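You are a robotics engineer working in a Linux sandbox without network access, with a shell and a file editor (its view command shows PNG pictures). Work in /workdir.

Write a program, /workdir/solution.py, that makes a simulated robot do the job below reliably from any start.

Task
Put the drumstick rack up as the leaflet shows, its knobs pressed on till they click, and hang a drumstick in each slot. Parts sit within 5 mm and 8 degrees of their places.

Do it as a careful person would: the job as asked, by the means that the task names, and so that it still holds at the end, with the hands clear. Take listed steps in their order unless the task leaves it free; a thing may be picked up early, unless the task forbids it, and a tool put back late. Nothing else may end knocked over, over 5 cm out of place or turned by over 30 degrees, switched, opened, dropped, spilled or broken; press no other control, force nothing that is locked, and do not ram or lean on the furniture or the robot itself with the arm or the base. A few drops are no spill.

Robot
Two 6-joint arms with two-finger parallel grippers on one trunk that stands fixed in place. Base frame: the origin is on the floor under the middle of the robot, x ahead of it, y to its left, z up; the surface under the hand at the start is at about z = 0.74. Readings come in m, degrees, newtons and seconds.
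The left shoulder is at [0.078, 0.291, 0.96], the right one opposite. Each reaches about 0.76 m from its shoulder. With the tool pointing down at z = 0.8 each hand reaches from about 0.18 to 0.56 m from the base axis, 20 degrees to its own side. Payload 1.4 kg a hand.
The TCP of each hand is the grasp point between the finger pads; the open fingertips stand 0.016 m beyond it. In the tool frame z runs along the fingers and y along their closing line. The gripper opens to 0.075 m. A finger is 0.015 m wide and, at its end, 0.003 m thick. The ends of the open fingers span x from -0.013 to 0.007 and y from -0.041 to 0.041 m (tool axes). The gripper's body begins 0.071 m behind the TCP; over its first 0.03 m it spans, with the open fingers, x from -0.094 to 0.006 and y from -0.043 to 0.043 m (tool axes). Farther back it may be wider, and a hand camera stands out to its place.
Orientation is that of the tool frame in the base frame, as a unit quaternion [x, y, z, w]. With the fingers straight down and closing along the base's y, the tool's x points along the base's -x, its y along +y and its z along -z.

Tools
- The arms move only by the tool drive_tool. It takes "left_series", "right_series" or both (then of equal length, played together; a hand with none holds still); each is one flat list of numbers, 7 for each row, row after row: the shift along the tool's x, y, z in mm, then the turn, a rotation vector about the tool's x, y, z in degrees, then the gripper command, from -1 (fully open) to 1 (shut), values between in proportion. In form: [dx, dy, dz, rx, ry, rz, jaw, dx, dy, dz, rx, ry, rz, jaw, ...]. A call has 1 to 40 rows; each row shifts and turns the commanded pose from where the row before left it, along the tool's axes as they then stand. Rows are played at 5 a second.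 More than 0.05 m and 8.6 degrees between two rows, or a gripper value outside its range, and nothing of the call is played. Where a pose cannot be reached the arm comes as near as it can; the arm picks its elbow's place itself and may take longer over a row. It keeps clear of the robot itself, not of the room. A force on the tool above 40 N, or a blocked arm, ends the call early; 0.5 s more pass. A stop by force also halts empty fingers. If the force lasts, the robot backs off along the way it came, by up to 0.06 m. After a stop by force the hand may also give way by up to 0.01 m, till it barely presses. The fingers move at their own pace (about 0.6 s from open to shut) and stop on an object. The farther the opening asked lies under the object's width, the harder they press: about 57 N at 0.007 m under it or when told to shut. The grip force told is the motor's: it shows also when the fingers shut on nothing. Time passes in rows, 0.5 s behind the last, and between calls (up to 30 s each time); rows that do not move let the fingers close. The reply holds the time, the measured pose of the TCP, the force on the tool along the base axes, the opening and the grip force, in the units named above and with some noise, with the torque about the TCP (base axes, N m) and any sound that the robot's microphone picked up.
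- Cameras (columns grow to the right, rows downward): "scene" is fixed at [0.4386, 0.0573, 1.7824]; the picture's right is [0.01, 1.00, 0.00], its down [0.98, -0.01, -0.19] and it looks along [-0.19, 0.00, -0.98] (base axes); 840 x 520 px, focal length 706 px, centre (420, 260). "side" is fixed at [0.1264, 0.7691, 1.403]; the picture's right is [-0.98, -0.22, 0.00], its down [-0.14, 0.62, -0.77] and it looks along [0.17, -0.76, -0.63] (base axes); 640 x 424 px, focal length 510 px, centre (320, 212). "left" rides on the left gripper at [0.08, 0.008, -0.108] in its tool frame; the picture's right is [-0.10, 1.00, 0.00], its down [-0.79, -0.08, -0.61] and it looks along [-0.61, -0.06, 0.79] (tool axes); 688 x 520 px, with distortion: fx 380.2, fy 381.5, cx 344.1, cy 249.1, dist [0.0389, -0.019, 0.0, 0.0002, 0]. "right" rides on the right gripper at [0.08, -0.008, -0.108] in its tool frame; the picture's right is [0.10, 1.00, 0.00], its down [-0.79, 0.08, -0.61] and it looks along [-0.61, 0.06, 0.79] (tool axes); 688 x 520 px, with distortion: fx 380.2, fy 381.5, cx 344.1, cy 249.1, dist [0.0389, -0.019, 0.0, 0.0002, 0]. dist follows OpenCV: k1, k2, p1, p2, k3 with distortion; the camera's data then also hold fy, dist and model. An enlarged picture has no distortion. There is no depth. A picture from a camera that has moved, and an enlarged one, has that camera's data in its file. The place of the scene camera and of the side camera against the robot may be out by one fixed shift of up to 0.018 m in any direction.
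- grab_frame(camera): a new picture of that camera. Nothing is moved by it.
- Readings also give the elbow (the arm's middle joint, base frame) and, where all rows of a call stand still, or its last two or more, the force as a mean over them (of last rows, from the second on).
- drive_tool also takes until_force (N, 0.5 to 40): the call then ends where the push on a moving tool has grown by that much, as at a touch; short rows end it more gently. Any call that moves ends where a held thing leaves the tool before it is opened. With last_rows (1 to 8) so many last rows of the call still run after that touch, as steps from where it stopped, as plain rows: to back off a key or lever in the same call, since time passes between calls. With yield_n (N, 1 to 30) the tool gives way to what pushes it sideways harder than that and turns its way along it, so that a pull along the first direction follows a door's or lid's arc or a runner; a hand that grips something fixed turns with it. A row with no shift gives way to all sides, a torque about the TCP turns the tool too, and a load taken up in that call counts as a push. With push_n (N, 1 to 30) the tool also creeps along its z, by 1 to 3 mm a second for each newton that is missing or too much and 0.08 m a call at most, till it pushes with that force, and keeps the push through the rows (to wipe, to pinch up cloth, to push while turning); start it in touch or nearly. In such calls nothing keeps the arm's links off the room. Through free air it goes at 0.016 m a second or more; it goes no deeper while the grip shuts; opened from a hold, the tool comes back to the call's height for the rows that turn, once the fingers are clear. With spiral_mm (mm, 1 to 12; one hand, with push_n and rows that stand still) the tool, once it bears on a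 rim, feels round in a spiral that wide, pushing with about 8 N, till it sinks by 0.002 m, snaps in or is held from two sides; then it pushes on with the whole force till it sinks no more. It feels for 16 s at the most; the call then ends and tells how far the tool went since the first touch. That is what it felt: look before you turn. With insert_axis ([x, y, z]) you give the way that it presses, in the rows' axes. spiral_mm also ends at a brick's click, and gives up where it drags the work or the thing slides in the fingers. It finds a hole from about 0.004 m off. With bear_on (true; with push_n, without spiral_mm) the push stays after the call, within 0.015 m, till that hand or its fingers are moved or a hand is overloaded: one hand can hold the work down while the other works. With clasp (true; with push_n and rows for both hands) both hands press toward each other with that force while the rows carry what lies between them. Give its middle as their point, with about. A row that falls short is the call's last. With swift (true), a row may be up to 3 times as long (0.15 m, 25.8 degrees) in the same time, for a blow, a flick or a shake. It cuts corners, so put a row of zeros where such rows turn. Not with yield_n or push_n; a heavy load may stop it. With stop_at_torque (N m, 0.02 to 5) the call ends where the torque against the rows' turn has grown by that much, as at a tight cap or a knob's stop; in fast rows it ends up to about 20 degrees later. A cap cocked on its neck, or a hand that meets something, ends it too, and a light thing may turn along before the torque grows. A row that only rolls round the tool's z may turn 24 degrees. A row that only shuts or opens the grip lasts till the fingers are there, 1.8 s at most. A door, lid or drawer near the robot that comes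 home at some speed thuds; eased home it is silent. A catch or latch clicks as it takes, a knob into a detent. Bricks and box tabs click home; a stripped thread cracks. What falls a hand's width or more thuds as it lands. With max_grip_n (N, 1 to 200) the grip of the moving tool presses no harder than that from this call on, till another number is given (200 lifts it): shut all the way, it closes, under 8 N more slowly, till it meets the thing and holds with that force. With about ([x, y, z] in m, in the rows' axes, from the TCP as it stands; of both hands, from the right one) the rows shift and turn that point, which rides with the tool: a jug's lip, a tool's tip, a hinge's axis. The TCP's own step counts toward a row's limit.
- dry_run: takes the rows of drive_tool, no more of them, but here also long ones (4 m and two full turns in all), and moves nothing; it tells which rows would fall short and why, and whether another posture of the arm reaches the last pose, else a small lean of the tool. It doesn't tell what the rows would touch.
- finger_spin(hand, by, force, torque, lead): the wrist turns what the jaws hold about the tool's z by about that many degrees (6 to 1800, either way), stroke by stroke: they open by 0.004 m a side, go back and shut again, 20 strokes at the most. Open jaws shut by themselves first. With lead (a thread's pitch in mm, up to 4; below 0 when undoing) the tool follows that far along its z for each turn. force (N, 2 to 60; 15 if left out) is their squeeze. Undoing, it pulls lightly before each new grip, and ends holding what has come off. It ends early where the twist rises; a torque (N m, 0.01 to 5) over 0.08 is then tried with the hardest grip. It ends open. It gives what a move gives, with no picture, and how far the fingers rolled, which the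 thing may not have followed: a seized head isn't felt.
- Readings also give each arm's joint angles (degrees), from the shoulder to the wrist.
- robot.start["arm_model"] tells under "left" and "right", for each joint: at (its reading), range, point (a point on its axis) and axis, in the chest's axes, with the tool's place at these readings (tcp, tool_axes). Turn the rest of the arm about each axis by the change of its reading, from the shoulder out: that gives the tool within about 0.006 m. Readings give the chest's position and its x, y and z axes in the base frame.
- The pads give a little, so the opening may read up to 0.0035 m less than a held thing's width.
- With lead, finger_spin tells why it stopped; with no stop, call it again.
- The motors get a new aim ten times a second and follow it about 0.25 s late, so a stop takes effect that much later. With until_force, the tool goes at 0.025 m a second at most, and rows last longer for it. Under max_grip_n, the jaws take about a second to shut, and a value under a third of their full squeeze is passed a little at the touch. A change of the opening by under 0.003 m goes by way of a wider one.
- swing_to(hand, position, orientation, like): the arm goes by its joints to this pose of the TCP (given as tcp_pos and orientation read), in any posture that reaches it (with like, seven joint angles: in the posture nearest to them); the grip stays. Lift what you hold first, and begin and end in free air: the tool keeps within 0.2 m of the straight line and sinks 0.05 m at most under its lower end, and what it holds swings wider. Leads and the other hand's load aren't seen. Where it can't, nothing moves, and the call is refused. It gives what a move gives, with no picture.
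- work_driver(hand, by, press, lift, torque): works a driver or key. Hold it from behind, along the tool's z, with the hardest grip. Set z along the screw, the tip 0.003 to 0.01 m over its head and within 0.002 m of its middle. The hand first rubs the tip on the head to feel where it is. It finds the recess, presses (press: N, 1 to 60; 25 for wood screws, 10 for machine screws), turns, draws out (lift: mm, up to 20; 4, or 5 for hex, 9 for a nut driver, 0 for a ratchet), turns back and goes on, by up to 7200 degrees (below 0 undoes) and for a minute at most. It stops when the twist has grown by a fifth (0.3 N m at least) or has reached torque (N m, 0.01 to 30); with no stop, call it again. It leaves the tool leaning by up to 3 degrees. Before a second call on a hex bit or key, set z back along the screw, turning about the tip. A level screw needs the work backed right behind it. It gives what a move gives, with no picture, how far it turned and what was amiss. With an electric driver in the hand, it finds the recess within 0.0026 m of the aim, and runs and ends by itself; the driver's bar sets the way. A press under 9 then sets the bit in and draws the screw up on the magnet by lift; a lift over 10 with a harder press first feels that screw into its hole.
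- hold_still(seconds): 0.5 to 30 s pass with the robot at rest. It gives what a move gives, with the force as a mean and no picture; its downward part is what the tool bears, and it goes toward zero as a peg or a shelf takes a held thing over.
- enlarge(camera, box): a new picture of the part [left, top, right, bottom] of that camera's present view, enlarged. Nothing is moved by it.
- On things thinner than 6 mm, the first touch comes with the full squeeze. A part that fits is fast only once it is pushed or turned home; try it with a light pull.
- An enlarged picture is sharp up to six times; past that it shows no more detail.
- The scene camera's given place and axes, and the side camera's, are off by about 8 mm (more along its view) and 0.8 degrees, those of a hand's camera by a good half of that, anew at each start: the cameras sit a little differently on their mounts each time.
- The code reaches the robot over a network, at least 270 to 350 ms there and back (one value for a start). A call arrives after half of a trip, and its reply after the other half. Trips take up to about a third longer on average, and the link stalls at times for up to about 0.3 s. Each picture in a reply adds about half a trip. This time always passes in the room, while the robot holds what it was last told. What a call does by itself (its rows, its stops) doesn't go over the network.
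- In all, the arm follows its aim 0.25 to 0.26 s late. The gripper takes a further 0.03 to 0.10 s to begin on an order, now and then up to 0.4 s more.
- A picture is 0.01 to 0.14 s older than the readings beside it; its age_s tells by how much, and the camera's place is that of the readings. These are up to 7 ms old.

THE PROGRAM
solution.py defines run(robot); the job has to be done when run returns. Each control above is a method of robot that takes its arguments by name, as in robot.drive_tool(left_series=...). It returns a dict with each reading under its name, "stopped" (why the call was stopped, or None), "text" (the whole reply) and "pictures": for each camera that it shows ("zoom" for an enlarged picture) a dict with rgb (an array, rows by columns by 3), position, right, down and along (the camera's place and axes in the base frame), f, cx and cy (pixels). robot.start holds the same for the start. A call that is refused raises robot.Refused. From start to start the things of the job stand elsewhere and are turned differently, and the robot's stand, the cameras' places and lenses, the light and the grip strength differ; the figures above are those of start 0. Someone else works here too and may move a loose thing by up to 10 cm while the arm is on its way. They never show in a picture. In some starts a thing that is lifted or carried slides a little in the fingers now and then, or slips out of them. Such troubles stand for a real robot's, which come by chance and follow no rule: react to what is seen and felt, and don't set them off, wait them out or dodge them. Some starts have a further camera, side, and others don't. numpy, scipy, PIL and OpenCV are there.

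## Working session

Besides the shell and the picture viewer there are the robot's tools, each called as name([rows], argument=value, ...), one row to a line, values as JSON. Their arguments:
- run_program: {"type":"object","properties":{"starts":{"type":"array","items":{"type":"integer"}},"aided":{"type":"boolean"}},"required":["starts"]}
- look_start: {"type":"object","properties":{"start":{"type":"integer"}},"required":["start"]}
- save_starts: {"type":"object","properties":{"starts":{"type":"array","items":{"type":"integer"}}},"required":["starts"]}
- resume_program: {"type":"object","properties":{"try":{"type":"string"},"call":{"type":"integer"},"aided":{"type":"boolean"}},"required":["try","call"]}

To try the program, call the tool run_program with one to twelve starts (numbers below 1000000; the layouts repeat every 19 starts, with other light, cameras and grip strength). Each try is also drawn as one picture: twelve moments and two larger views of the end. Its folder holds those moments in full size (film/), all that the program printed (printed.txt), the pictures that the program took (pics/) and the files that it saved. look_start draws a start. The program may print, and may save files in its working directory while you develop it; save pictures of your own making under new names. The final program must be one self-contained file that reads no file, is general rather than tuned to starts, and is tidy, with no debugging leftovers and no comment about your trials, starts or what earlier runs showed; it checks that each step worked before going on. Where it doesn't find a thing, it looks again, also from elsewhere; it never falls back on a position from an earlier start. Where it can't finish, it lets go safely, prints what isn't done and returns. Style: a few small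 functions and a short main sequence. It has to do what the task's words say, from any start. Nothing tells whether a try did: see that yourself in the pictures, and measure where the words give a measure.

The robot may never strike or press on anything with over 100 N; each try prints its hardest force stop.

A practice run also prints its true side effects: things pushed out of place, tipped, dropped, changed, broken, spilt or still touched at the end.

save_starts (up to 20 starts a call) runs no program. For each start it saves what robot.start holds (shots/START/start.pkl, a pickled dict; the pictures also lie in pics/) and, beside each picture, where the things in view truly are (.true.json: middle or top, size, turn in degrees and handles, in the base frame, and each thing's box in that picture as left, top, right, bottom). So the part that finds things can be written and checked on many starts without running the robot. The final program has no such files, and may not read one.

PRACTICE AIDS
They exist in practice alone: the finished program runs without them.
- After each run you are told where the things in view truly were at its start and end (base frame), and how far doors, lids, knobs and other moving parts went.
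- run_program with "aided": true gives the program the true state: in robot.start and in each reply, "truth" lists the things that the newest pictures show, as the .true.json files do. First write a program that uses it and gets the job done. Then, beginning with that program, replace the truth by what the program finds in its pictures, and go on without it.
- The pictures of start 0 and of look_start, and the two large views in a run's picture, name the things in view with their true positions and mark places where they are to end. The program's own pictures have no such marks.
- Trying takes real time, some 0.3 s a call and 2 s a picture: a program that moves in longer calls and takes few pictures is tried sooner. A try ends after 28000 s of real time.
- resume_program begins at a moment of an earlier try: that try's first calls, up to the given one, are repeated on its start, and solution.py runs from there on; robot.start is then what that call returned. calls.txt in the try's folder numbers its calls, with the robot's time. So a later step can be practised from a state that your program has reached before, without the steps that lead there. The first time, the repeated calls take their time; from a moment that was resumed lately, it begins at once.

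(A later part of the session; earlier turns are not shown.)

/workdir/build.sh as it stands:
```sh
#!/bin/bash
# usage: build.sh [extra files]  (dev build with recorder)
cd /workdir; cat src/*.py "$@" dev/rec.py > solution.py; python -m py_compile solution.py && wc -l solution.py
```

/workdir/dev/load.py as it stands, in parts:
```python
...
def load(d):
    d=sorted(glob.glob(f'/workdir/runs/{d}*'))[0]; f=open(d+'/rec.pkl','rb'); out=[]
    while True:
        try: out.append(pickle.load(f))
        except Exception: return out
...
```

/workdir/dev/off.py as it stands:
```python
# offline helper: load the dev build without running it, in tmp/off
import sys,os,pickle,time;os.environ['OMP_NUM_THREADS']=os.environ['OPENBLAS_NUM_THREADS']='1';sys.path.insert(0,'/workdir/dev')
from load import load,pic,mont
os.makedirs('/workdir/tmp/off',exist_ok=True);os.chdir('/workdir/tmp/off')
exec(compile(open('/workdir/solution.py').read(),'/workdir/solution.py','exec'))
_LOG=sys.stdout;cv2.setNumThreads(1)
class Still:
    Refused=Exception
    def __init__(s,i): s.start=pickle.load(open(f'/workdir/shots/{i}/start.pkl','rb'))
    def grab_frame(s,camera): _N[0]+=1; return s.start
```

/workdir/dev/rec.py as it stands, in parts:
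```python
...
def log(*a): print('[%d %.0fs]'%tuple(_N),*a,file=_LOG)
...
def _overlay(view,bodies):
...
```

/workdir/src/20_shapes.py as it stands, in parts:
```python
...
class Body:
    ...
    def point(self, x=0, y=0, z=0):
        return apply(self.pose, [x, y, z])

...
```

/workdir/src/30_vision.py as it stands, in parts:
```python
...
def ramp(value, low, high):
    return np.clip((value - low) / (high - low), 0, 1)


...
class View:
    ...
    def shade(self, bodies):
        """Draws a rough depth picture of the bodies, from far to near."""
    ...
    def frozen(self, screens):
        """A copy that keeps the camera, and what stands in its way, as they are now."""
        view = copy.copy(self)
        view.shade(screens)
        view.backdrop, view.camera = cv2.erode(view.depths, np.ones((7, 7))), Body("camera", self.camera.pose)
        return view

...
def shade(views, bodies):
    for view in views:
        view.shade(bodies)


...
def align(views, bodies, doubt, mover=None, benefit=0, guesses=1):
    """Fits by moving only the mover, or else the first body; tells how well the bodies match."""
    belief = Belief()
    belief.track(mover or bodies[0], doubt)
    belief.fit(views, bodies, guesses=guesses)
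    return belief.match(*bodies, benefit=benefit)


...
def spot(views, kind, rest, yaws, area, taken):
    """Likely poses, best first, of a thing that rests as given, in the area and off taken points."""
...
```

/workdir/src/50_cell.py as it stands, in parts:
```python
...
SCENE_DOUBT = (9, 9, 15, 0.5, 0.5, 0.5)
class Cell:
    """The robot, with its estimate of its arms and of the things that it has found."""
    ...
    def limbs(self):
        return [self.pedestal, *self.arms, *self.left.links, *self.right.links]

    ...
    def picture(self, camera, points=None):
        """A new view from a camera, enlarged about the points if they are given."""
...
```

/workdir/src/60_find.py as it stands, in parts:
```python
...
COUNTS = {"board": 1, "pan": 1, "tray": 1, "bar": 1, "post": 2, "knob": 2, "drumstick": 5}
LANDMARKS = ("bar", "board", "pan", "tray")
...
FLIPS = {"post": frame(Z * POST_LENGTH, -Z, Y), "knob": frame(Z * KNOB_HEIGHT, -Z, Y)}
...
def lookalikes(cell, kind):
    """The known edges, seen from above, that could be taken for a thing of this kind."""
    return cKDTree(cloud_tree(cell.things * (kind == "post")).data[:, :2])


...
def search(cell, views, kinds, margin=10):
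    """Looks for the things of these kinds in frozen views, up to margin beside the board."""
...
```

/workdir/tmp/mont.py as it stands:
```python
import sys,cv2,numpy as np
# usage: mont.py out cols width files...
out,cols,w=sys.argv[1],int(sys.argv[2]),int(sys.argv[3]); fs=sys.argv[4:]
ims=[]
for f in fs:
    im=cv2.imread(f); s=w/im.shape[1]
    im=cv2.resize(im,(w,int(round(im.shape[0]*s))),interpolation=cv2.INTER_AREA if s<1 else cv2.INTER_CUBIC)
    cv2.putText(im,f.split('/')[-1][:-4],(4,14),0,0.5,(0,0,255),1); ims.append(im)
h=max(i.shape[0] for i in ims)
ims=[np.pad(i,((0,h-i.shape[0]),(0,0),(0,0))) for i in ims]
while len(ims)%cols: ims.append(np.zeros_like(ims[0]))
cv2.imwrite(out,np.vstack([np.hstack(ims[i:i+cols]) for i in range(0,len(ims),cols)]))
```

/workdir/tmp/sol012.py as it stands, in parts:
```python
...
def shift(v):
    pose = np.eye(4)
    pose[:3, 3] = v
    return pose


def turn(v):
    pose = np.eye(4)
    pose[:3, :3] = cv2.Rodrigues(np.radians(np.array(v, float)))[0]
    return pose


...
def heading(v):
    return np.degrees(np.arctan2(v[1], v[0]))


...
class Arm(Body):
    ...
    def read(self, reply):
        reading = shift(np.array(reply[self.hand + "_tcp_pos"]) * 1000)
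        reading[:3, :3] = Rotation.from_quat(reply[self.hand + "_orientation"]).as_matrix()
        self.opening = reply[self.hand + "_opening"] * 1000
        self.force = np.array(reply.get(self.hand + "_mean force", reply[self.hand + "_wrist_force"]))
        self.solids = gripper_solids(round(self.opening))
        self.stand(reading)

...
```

View /workdir/tmp/m.jpg

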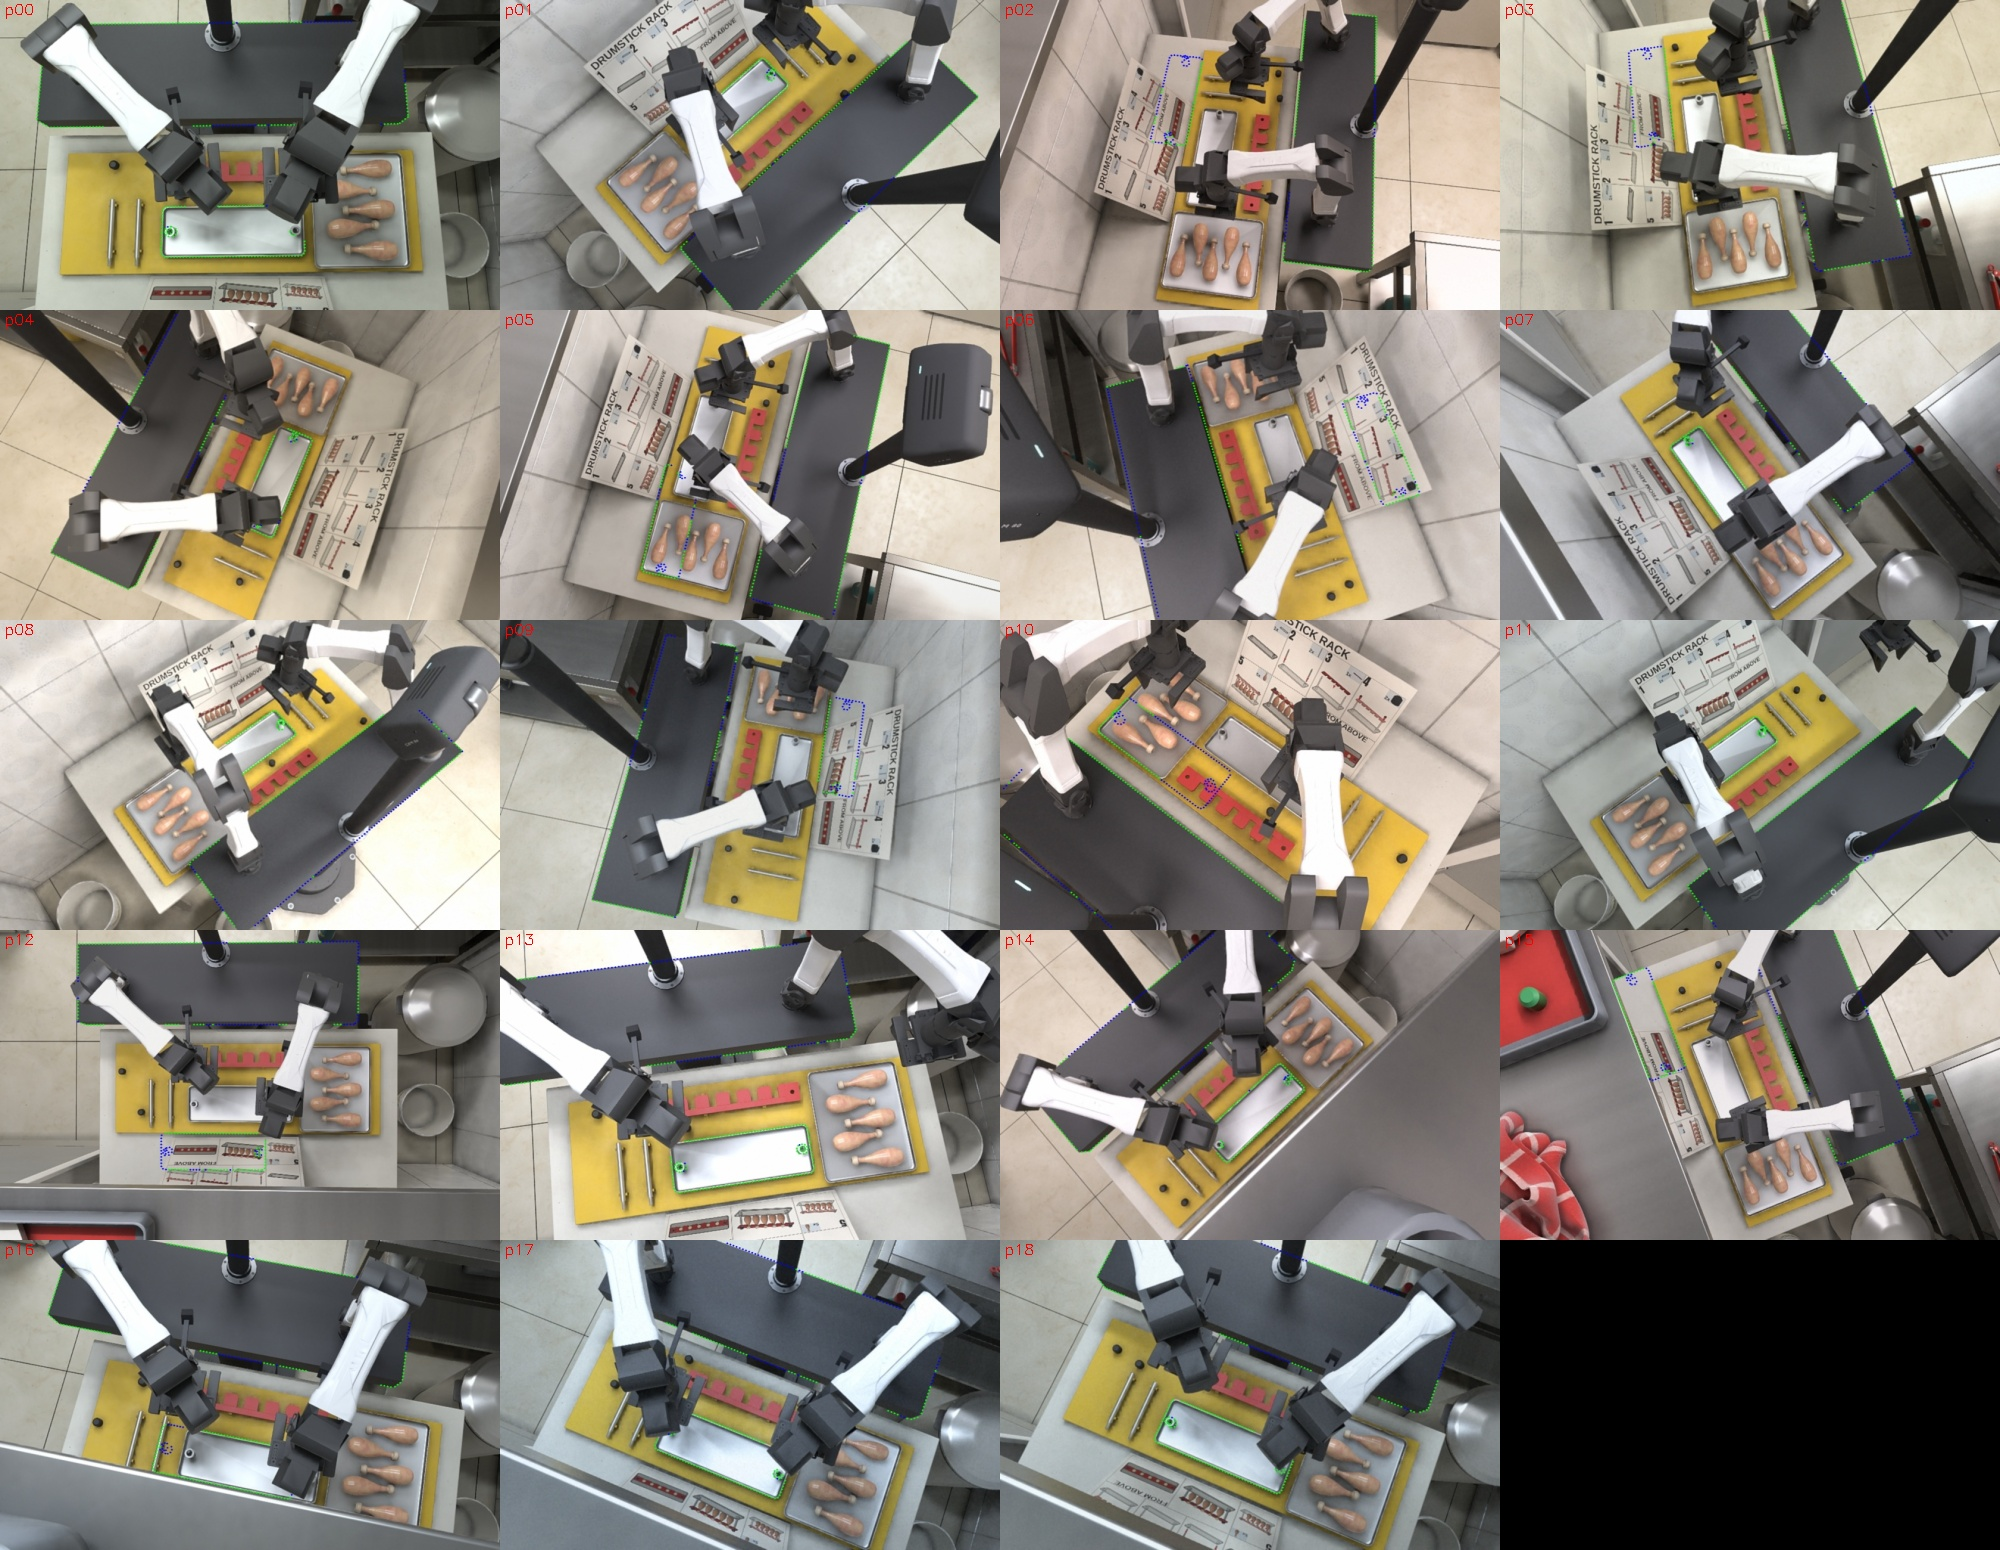

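save_starts(starts=[19,20,21,25,27,31,33,34,35,36,37,50,52,53,54,55,56,69,71,73])

```text
shots/19: start.pkl, pics/000_scene.true.json, pics/000_right.true.json, pics/000_left.true.json, pics/000_side.true.json
shots/20: start.pkl, pics/000_scene.true.json, pics/000_right.true.json, pics/000_left.true.json, pics/000_side.true.json
shots/21: start.pkl, pics/000_scene.true.json, pics/000_right.true.json, pics/000_left.true.json, pics/000_side.true.json
shots/25: start.pkl, pics/000_scene.true.json, pics/000_right.true.json, pics/000_left.true.json, pics/000_side.true.json
shots/27: start.pkl, pics/000_scene.true.json, pics/000_right.true.json, pics/000_left.true.json, pics/000_side.true.json
shots/31: start.pkl, pics/000_scene.true.json, pics/000_right.true.json, pics/000_left.true.json, pics/000_side.true.json
shots/33: start.pkl, pics/000_scene.true.json, pics/000_right.true.json, pics/000_left.true.json, pics/000_side.true.json
shots/34: start.pkl, pics/000_scene.true.json, pics/000_right.true.json, pics/000_left.true.json, pics/000_side.true.json
shots/35: start.pkl, pics/000_scene.true.json, pics/000_right.true.json, pics/000_left.true.json, pics/000_side.true.json
shots/36: start.pkl, pics/000_scene.true.json, pics/000_right.true.json, pics/000_left.true.json, pics/000_side.true.json
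shots/37: start.pkl, pics/000_scene.true.json, pics/000_right.true.json, pics/000_left.true.json, pics/000_side.true.json
shots/50: start.pkl, pics/000_scene.true.json, pics/000_right.true.json, pics/000_left.true.json, pics/000_side.true.json
shots/52: start.pkl, pics/000_scene.true.json, pics/000_right.true.json, pics/000_left.true.json, pics/000_side.true.json
shots/53: start.pkl, pics/000_scene.true.json, pics/000_right.true.json, pics/000_left.true.json, pics/000_side.true.json
shots/54: start.pkl, pics/000_scene.true.json, pics/000_right.true.json, pics/000_left.true.json, pics/000_side.true.json
shots/55: start.pkl, pics/000_scene.true.json, pics/000_right.true.json, pics/000_left.true.json, pics/000_side.true.json
shots/56: start.pkl, pics/000_scene.true.json, pics/000_right.true.json, pics/000_left.true.json, pics/000_side.true.json
shots/69: start.pkl, pics/000_scene.true.json, pics/000_right.true.json, pics/000_left.true.json, pics/000_side.true.json
shots/71: start.pkl, pics/000_scene.true.json, pics/000_right.true.json, pics/000_left.true.json, pics/000_side.true.json
shots/73: start.pkl, pics/000_scene.true.json, pics/000_right.true.json, pics/000_left.true.json, pics/000_side.true.json
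```

```bash
cd /workdir; L="19 20 21 25 27 31 33 34 35 36 37 50 52 53 54 55 56 69 71 73"; F=""; for i in $L; do cp shots/$i/pics/000_scene.png tmp/off/q$i.png; F="$F tmp/off/q$i.png"; done; python tmp/mont.py tmp/m.jpg 4 500 $F; python - <<'E'
import json,pickle,numpy as np
for i in [0,19,1,20,2,21,6,25,8,27,12,31,50,69,14,33,52,71,16,35,54,73]:
    s=pickle.load(open(f'shots/{i}/start.pkl','rb'));T=json.load(open(f'shots/{i}/pics/000_scene.true.json'))['things']
    print(i,s['pictures']['scene']['position'],round(s['pictures']['scene']['f']),s['chest position'],s['left_tcp_pos'],[t['centre'] for t in T if t['name'] in('drip pan','post knob')],s['pictures']['left']['rgb'].shape,s['pictures']['left']['f'])
E
```

```text
0 [0.4386 0.0573 1.7824] 706 [-0.0001, -0.0, 0.9601] [0.2954, 0.1537, 1.0297] [[0.333, -0.11, 0.764], [0.254, -0.278, 0.764], [0.42, 0.02, 0.771]] (520, 688, 3) 380.2
19 [0.3709 0.173  1.7853] 542 [0.0, -0.0001, 0.9599] [0.297, 0.1524, 0.9703] [[0.333, -0.11, 0.764], [0.254, -0.278, 0.764], [0.42, 0.02, 0.771]] (520, 688, 3) 380.2
1 [0.1254 0.228  1.7863] 595 [-0.0001, -0.0002, 0.9601] [0.286, 0.1758, 0.9945] [[0.245, -0.303, 0.764], [0.18, -0.207, 0.764], [0.37, 0.07, 0.771]] (520, 688, 3) 380.2
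20 [0.2544 0.3345 2.127 ] 714 [0.0001, 0.0, 0.96] [0.3102, 0.2455, 0.9693] [[0.245, -0.303, 0.764], [0.18, -0.207, 0.764], [0.37, 0.07, 0.771]] (520, 688, 3) 380.2
2 [0.2227 0.6213 2.0405] 714 [0.0001, -0.0, 0.9601] [0.3101, 0.3196, 0.97] [[0.239, -0.223, 0.764], [0.224, -0.123, 0.764], [0.42, 0.12, 0.771]] (520, 688, 3) 380.2
21 [0.2709 0.2712 1.7818] 566 [-0.0002, 0.0, 0.96] [0.2962, 0.261, 1.0097] [[0.239, -0.223, 0.764], [0.224, -0.123, 0.764], [0.42, 0.12, 0.771]] (520, 688, 3) 380.2
6 [ 0.1641 -0.1541  1.796 ] 595 [-0.0001, 0.0001, 0.96] [0.3078, 0.2476, 1.0107] [[0.43, -0.291, 0.764], [0.371, -0.306, 0.764], [0.37, 0.07, 0.771]] (520, 688, 3) 380.2
25 [0.3755 0.0995 1.8142] 692 [0.0001, -0.0, 0.96] [0.2876, 0.1728, 1.0025] [[0.43, -0.291, 0.764], [0.371, -0.306, 0.764], [0.37, 0.07, 0.771]] (520, 688, 3) 380.2
8 [-0.106   0.4165  2.0601] 714 [-0.0001, -0.0001, 0.9598] [0.3571, 0.2573, 0.9701] [[0.21, -0.317, 0.764], [0.282, 0.029, 0.764], [0.37, 0.07, 0.771]] (520, 688, 3) 380.2
27 [0.3353 0.1504 2.1527] 714 [-0.0001, 0.0, 0.96] [0.328, 0.2213, 0.9697] [[0.21, -0.317, 0.764], [0.282, 0.029, 0.764], [0.37, 0.07, 0.771]] (520, 688, 3) 380.2
12 [0.3484 0.1502 2.1579] 714 [0.0002, 0.0, 0.96] [0.3461, 0.1922, 0.9699] [[0.314, -0.324, 0.764], [0.449, -0.259, 0.764], [0.42, 0.07, 0.771]] (520, 688, 3) 380.2
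31 [ 0.3892 -0.0242  2.1549] 714 [0.0002, -0.0, 0.96] [0.2883, 0.168, 0.9906] [[0.314, -0.324, 0.764], [0.449, -0.259, 0.764], [0.42, 0.07, 0.771]] (520, 688, 3) 380.2
50 [0.4248 0.1766 1.7854] 642 [-0.0001, 0.0, 0.96] [0.3309, 0.2168, 0.9696] [[0.314, -0.324, 0.764], [0.449, -0.259, 0.764], [0.42, 0.07, 0.771]] (520, 688, 3) 380.2
69 [0.3044 0.202  2.1548] 700 [-0.0, 0.0, 0.96] [0.3165, 0.238, 0.9997] [[0.314, -0.324, 0.764], [0.449, -0.259, 0.764], [0.42, 0.07, 0.771]] (520, 688, 3) 380.2
14 [ 0.4616 -0.0505  1.7916] 544 [0.0, -0.0001, 0.96] [0.255, 0.0961, 1.0201] [[0.399, -0.349, 0.764], [0.476, -0.328, 0.764], [0.42, 0.02, 0.771]] (520, 688, 3) 380.2
33 [0.4016 0.0529 2.1574] 714 [0.0001, -0.0001, 0.9598] [0.3049, 0.1349, 0.9699] [[0.399, -0.349, 0.764], [0.476, -0.328, 0.764], [0.42, 0.02, 0.771]] (520, 688, 3) 380.2
52 [ 0.091  -0.1744  1.7697] 714 [-0.0, 0.0001, 0.96] [0.3656, 0.205, 0.9701] [[0.399, -0.349, 0.764], [0.476, -0.328, 0.764], [0.42, 0.02, 0.771]] (520, 688, 3) 380.2
71 [0.439  0.1587 2.1462] 714 [-0.0, -0.0001, 0.9599] [0.3029, 0.14, 1.0079] [[0.399, -0.349, 0.764], [0.476, -0.328, 0.764], [0.42, 0.02, 0.771]] (520, 688, 3) 380.2
16 [0.4657 0.1398 1.796 ] 714 [0.0001, -0.0001, 0.9599] [0.3301, 0.2159, 0.9701] [[0.389, -0.279, 0.764], [0.265, -0.193, 0.764], [0.42, 0.12, 0.771]] (520, 688, 3) 380.2
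35 [0.3806 0.2385 1.802 ] 630 [0.0, 0.0001, 0.9601] [0.2911, 0.268, 0.9695] [[0.389, -0.279, 0.764], [0.265, -0.193, 0.764], [0.42, 0.12, 0.771]] (520, 688, 3) 380.2
54 [0.2501 0.2629 2.1581] 714 [-0.0, 0.0, 0.9601] [0.3151, 0.2373, 0.9953] [[0.389, -0.279, 0.764], [0.265, -0.193, 0.764], [0.42, 0.12, 0.771]] (520, 688, 3) 380.2
73 [0.1644 0.209  2.1591] 714 [0.0001, 0.0, 0.9602] [0.327, 0.2205, 0.9699] [[0.389, -0.279, 0.764], [0.265, -0.193, 0.764], [0.42, 0.12, 0.771]] (520, 688, 3) 380.2
```

View /workdir/tmp/m.jpg

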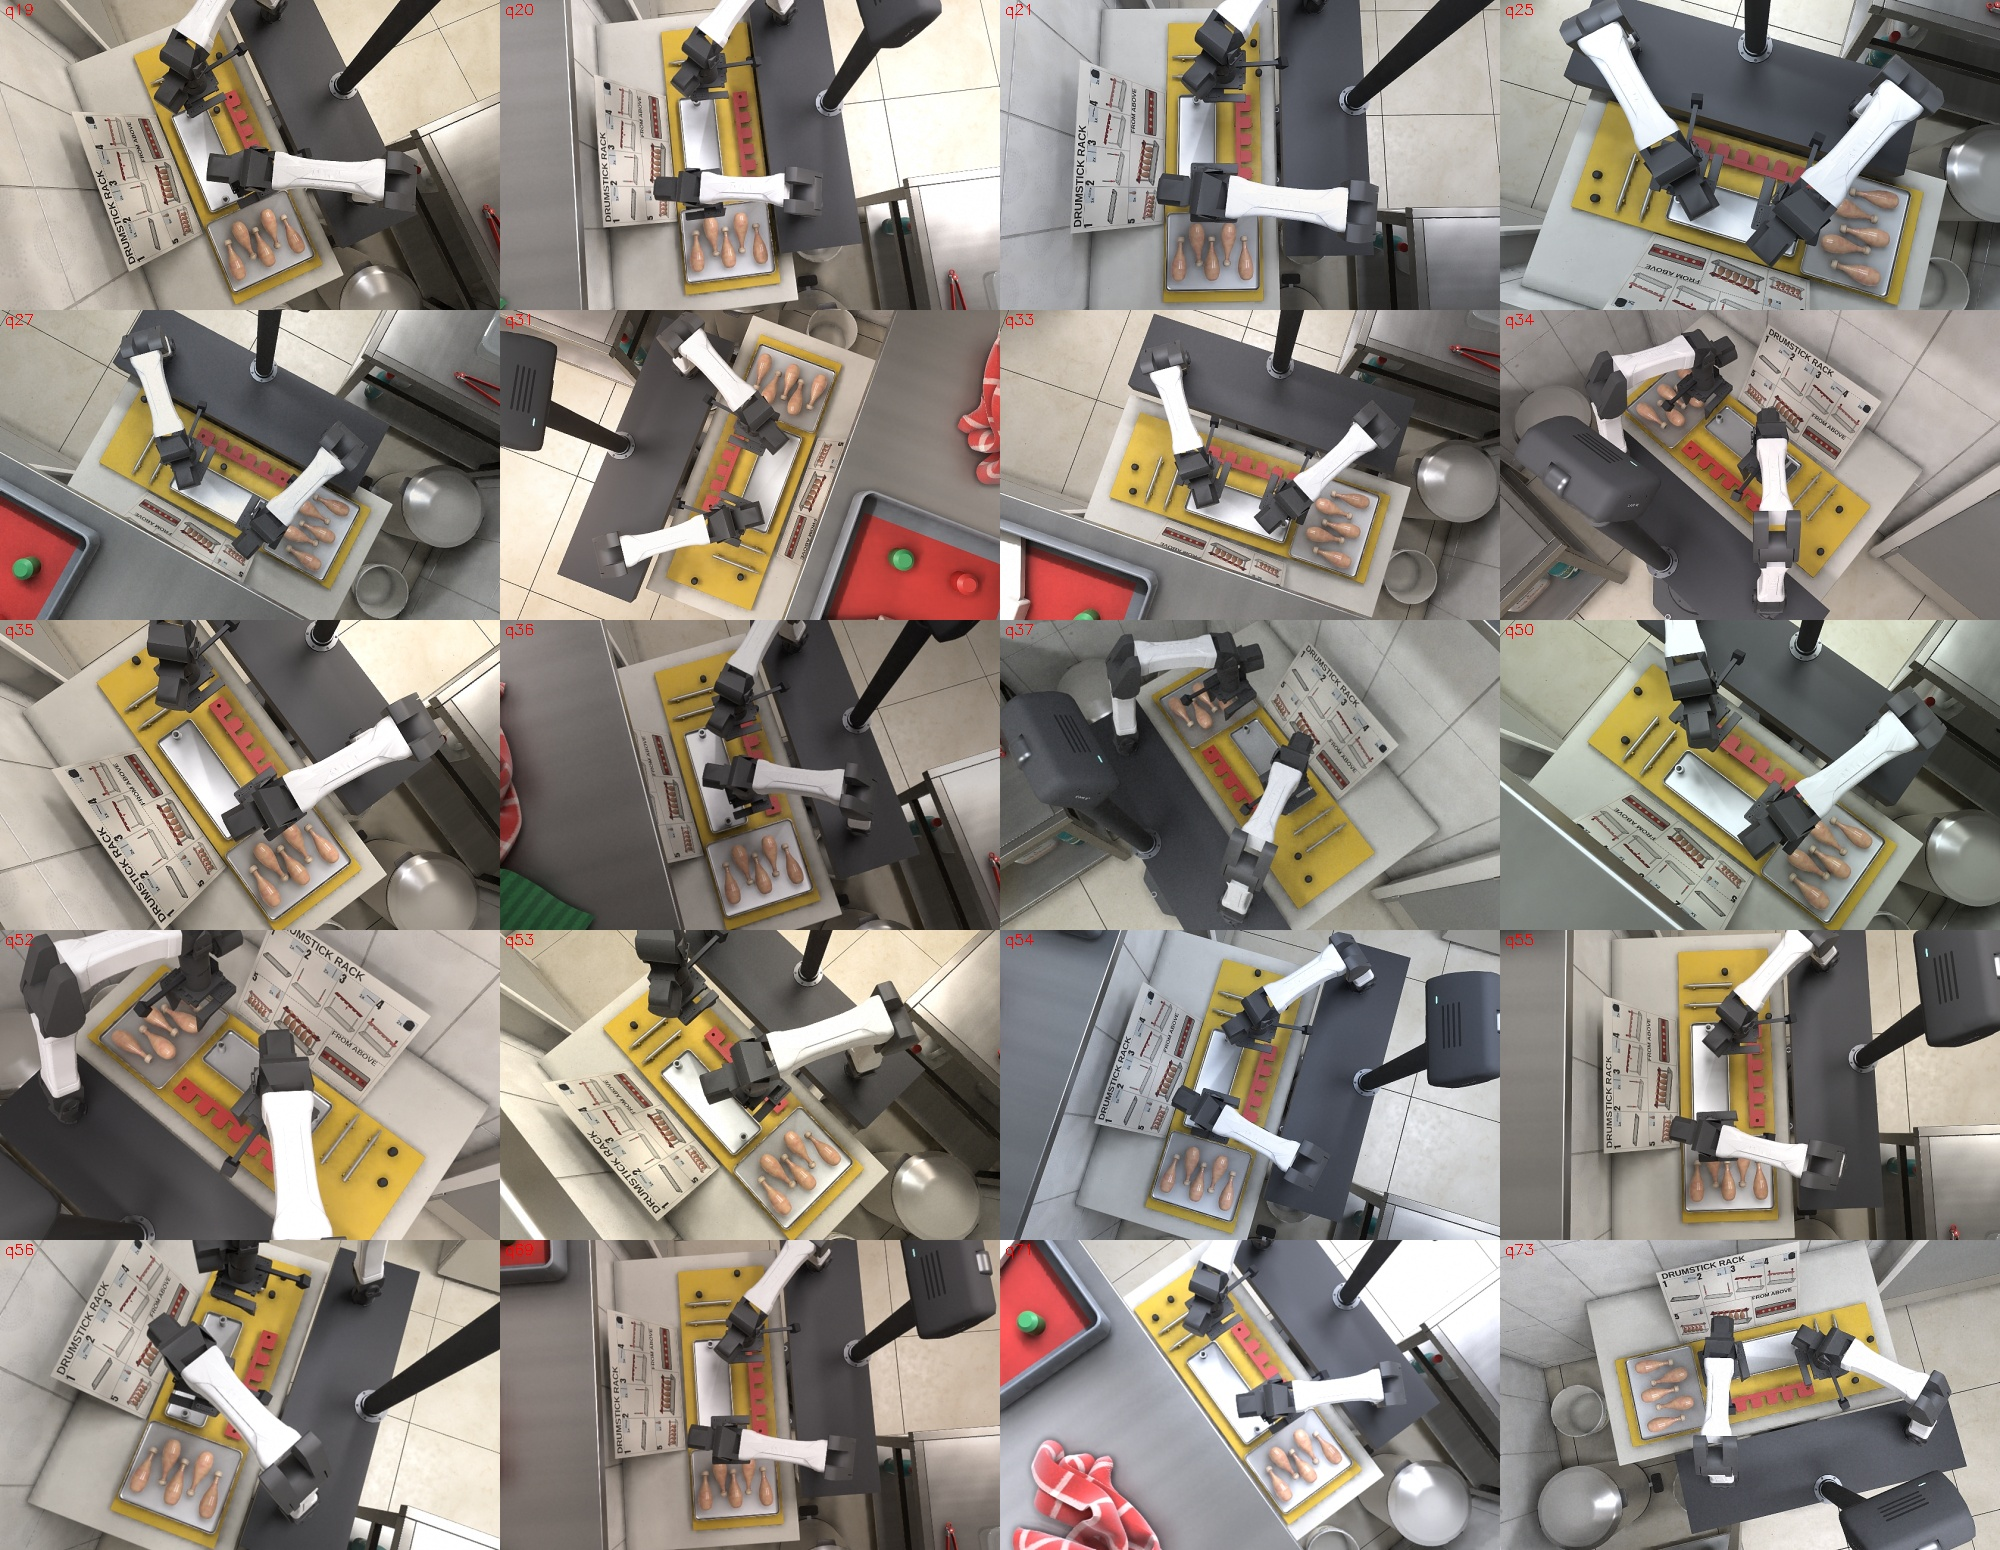

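```bash
cd /workdir; cat > tmp/e1.py <<'E'
import sys;sys.path.insert(0,'dev');from sub import sub
sub('30','''    if colour == "black":
        return ramp(total, 330, 240) * ramp(np.abs(r - b), 45, 25)
''','''    if colour in ("black", "slate"):
        return ramp(total / (1.6 if colour == "slate" else 1), 330, 240) * ramp(np.abs(r - b), 45, 25)
''','if colour in ("black", "bore"):','if colour in ("black", "slate", "bore"):',
'"""Likely poses, best first, of a thing that rests as given, in the area and off taken points."""','"""Likely poses and their scores, best first, of a thing that rests as given, in the area and off taken points."""',
'''    return [shift(grid[peak] - middle) @ turn(Z * best_yaw[peak]) @ rest
''','''    return [(shift(grid[peak] - middle) @ turn(Z * best_yaw[peak]) @ rest, best[peak])
''')
sub('20','795, 857, "black"','795, 857, "slate"')
sub('60','LANDMARKS = ("bar", "board", "pan", "tray")','LANDMARKS = ("board", "bar", "pan", "tray")',
('        for pose in spot(views','def sightings'),'''        spots = spot(views, kind, cell.level.pose @ rest, yaws, area, lookalikes(cell, kind))[:COUNTS[kind] + 3]
        for pose, score in spots:
            yield pose, 0.15 * (rank > 0) + 2 * (spots[0][1] - score) * (kind == "board")
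            if kind == "post":
                yield pose @ FLIPS[kind], 0


''')
E
python tmp/e1.py; ./build.sh; cat > tmp/ped.py <<'E'
exec(open('/workdir/dev/off.py').read());import json
_LOG=open('ped%s.txt'%sys.argv[1],'w')
for i in map(int,sys.argv[1:]):
    r=Still(i);c=Cell(r);v=c.picture(c.scene);log('start',i)
    T=[t for t in json.load(open(f'/workdir/shots/{i}/pics/000_scene.true.json'))['things'] if t['name']=='drip pan'];b=np.array(T[0]['centre'])*1000-[50,-20,17]
    v.shade(c.limbs[1:]);m=align([v],[c.pedestal],SCENE_DOUBT,c.scene,guesses=4)
    f=v.frozen(c.limbs);search(c,[f],LANDMARKS)
    O={'board':0,'pan':[50,-20,0],'bar':[-95,-20,7.5],'tray':[0,290,0]}
    print(i,'%.2f'%m,*['%s %s %.1f'%(t.kind,(t.point()-b-O[t.kind]).round().astype(int),heading(t.pose[:3,0])) for t in c.things],sep=' | ');v.shade(c.limbs[1:]);cv2.imwrite('p%02d.jpg'%i,_overlay(v,[c.pedestal]+c.things)[...,::-1])
E
(python tmp/ped.py $(seq 0 18) > tmp/o1.txt 2>&1 & python tmp/ped.py 19 20 21 25 27 31 33 34 35 36 37 50 52 53 54 55 56 69 71 73 > tmp/o2.txt 2>&1; wait); cat tmp/o1.txt tmp/o2.txt
```

```text
1698 solution.py
0 | 0.72 | board [-1  0  0] -0.1 | pan [-1  0  0] -0.1 | tray [-1 -1  0] -0.2
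1 | 0.83 | board [-4 -3  0] 0.1 | bar [-2 -2 -3] 0.1 | pan [-4  0  0] 0.3 | tray [-5 -3  0] 0.1
2 | 0.79 | board [-1  1  0] -0.1 | bar [ 0 -2 -2] -0.0 | pan [0 1 0] -0.1 | tray [0 1 0] -0.0
3 | 0.70 | board [-1 -1  0] 0.1 | bar [   0 -110   -2] 0.3 | pan [-1 -1  0] 0.4 | tray [-1  0  0] 0.1
4 | 0.66 | board [-4  0  0] 0.1 | bar [-2 -1 -2] 0.1 | pan [-3 -3  0] 0.1 | tray [-4 -6  0] 0.2
5 | 0.78 | board [0 0 0] -0.1 | bar [ 0 -2 -2] -0.1 | pan [0 0 0] -0.3 | tray [1 0 0] -0.1
6 | 0.60 | board [-14  13   0] -0.2 | bar [-8  6 -6] -0.1 | pan [-11   1   0] -0.0 | tray [-6  0  0] -0.0
7 | 0.56 | board [0 0 0] 0.0 | bar [-2 -1 -2] 0.2 | pan [-1 -1  0] 0.1 | tray [0 2 0] 0.1
8 | 0.70 | board [ 2 -2  0] -0.1 | bar [ 2 -4 -3] -0.5 | pan [ 1 -3  0] 0.1 | tray [2 0 0] -0.0
9 | 0.61 | board [ 0 -1  0] -0.2 | bar [ 0  0 -2] -0.2 | pan [ 0 -1  0] -0.1 | tray [ 1 -2  0] 0.0
10 | 0.62 | board [-7  4  0] -0.4 | bar [-6  3 -5] -0.3 | pan [-9 -1  0] -0.4 | tray [-6 -1  0] -0.1
11 | 0.76 | board [-1  0  0] 0.1 | bar [ 0 -1 -4] 0.1 | pan [-3  2  0] 0.3 | tray [-3  0  0] -0.1
12 | 0.66 | board [-3  2  0] -0.1 | bar [-2  1 -1] 0.1 | pan [ -3 -60   0] 0.3 | tray [-1  1  0] -0.1
13 | 0.71 | board [-1 -2  0] 0.1 | bar [-1 -1  1] 0.1 | pan [0 0 0] 0.2 | tray [-1 -1  0] 0.1
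14 | 0.67 | board [-2  0  0] -0.2 | bar [ -2 -55  -2] -0.2 | pan [-1 -2  0] -0.2 | tray [ 0 -1  0] -0.3
15 | 0.56 | board [-3 -1  0] -0.1 | bar [-3  0 -1] -0.0 | pan [-2  2  0] -0.0 | tray [-2 -1  0] -0.2
16 | 0.75 | bar [ -3 -54  -4] -0.2 | pan [-2  0  0] 0.0 | tray [ -25 -707    0] 0.1
17 | 0.64 | board [-1  2  0] 0.1 | bar [-3  0 -2] 0.3 | pan [-2  1  0] 0.1 | tray [-2  3  0] 0.2
18 | 0.63 | board [-2 -1  0] -0.0 | bar [-2  0 -2] 0.1 | pan [-1  0  0] -0.0 | tray [-1 -1  0] -0.1
19 | 0.65 | board [ 0 -3  0] -0.6 | bar [ 0 -3 -3] -0.4 | pan [ 0 -3  0] -0.6 | tray [ 4 -4  0] -0.5
20 | 0.80 | board [-18  -2   0] -0.0 | bar [-11   8  -5] 0.0 | pan [-15  14   0] 0.0 | tray [-17   0   0] 0.0
21 | 0.68 | board [-2  1  0] -0.0 | bar [-1  0 -1] -0.1 | pan [-2  1  0] 0.1 | tray [-1  0  0] -0.3
25 | 0.63 | board [-29  -3   0] -0.1 | bar [-19  17 -10] 0.3 | pan [  3 248   0] 0.1 | tray [-27  -2   0] -0.3
27 | 0.71 | board [-23  -2   0] -0.2 | bar [-14 117  -5] -0.3 | pan [-20 -45   0] -0.4 | tray [-21  -1   0] -0.1
31 | 0.72 | board [-3 -1  0] -0.0 | bar [-2 -1 -2] 0.1 | pan [-2 -2  0] 0.1 | tray [-2 -3  0] 0.1
33 | 0.63 | board [-2  1  0] 0.2 | bar [-2  1 -1] 0.2 | pan [-1  3  0] 0.2 | tray [-2  1  0] 0.2
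34 | 0.54 | board [ 0 14  0] -0.1 | bar [ 1 15 -3] 0.3 | pan [-1 14  0] -0.2 | tray [-1 14  0] 0.2
35 | 0.65 | board [-1 -1  0] -0.1 | bar [-1 -1 -1] 0.0 | pan [0 0 0] -0.1 | tray [ 0 -1  0] -0.1
36 | 0.68 | board [-1  0  0] -0.1 | pan [0 0 0] -0.0 | tray [1 1 0] -0.1
37 | 0.59 | board [-1  2  0] -0.1 | bar [ 0  3 -4] -0.0 | pan [-3  0  0] -0.6 | tray [-1  0  0] 0.1
50 | 0.61 | board [-7  2  0] 0.2 | bar [-6 57 -4] 0.2 | pan [-6  8  0] 0.5 | tray [-8  3  0] 0.3
52 | 0.73 | board [-9 15  0] -0.7 | bar [-6  9 -7] -0.2 | pan [-10   5   0] 0.0 | tray [-7  4  0] -0.0
53 | 0.63 | board [-2 -1  0] 0.1 | pan [-1  1  0] 0.1 | tray [-1  0  0] -0.1
54 | 0.70 | board [-1  0  0] 0.0 | bar [-1 -1 -1] 0.0 | pan [ 36 253   0] 0.5 | tray [-1  0  0] -0.1
55 | 0.57 | board [ 0 -1  0] 0.1 | bar [ 0 -2  0] 0.0 | pan [ 1 -1  0] 0.2 | tray [1 0 0] 0.0
56 | 0.82 | board [-2 -2  0] 0.1 | bar [-2 -2 -3] -0.1 | tray [-3 -1  0] 0.0
69 | 0.62 | board [-1  0  0] -0.1 | bar [ 0 51  0] -0.0 | pan [0 0 0] 0.0 | tray [1 0 0] -0.2
71 | 0.60 | board [ 0 -1  0] 0.0 | bar [-1 -1 -2] 0.1 | pan [0 0 0] -0.1 | tray [0 1 0] -0.2
73 | 0.73 | board [-1  1  0] -0.0 | bar [-1  0 -1] -0.1 | pan [  -1 -112    0] 0.5 | tray [-1  0  0] 0.0
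```

```bash
cd /workdir/tmp/off; python ../mont.py ../m.jpg 2 1000 p06.jpg p20.jpg p25.jpg p27.jpg p34.jpg p52.jpg; grep -A1 'start 16' ped0.txt | cut -c1-200
```

```text
[17 0s] start 16
[17 0s] board [(0.26, 329, 137, 754, ''), (0.02, 328, 84, 754, ''), (-0.04, 368, 265, 754, ''), (-0.11, 329, 192, 754, '')]
```

View /workdir/tmp/m.jpg

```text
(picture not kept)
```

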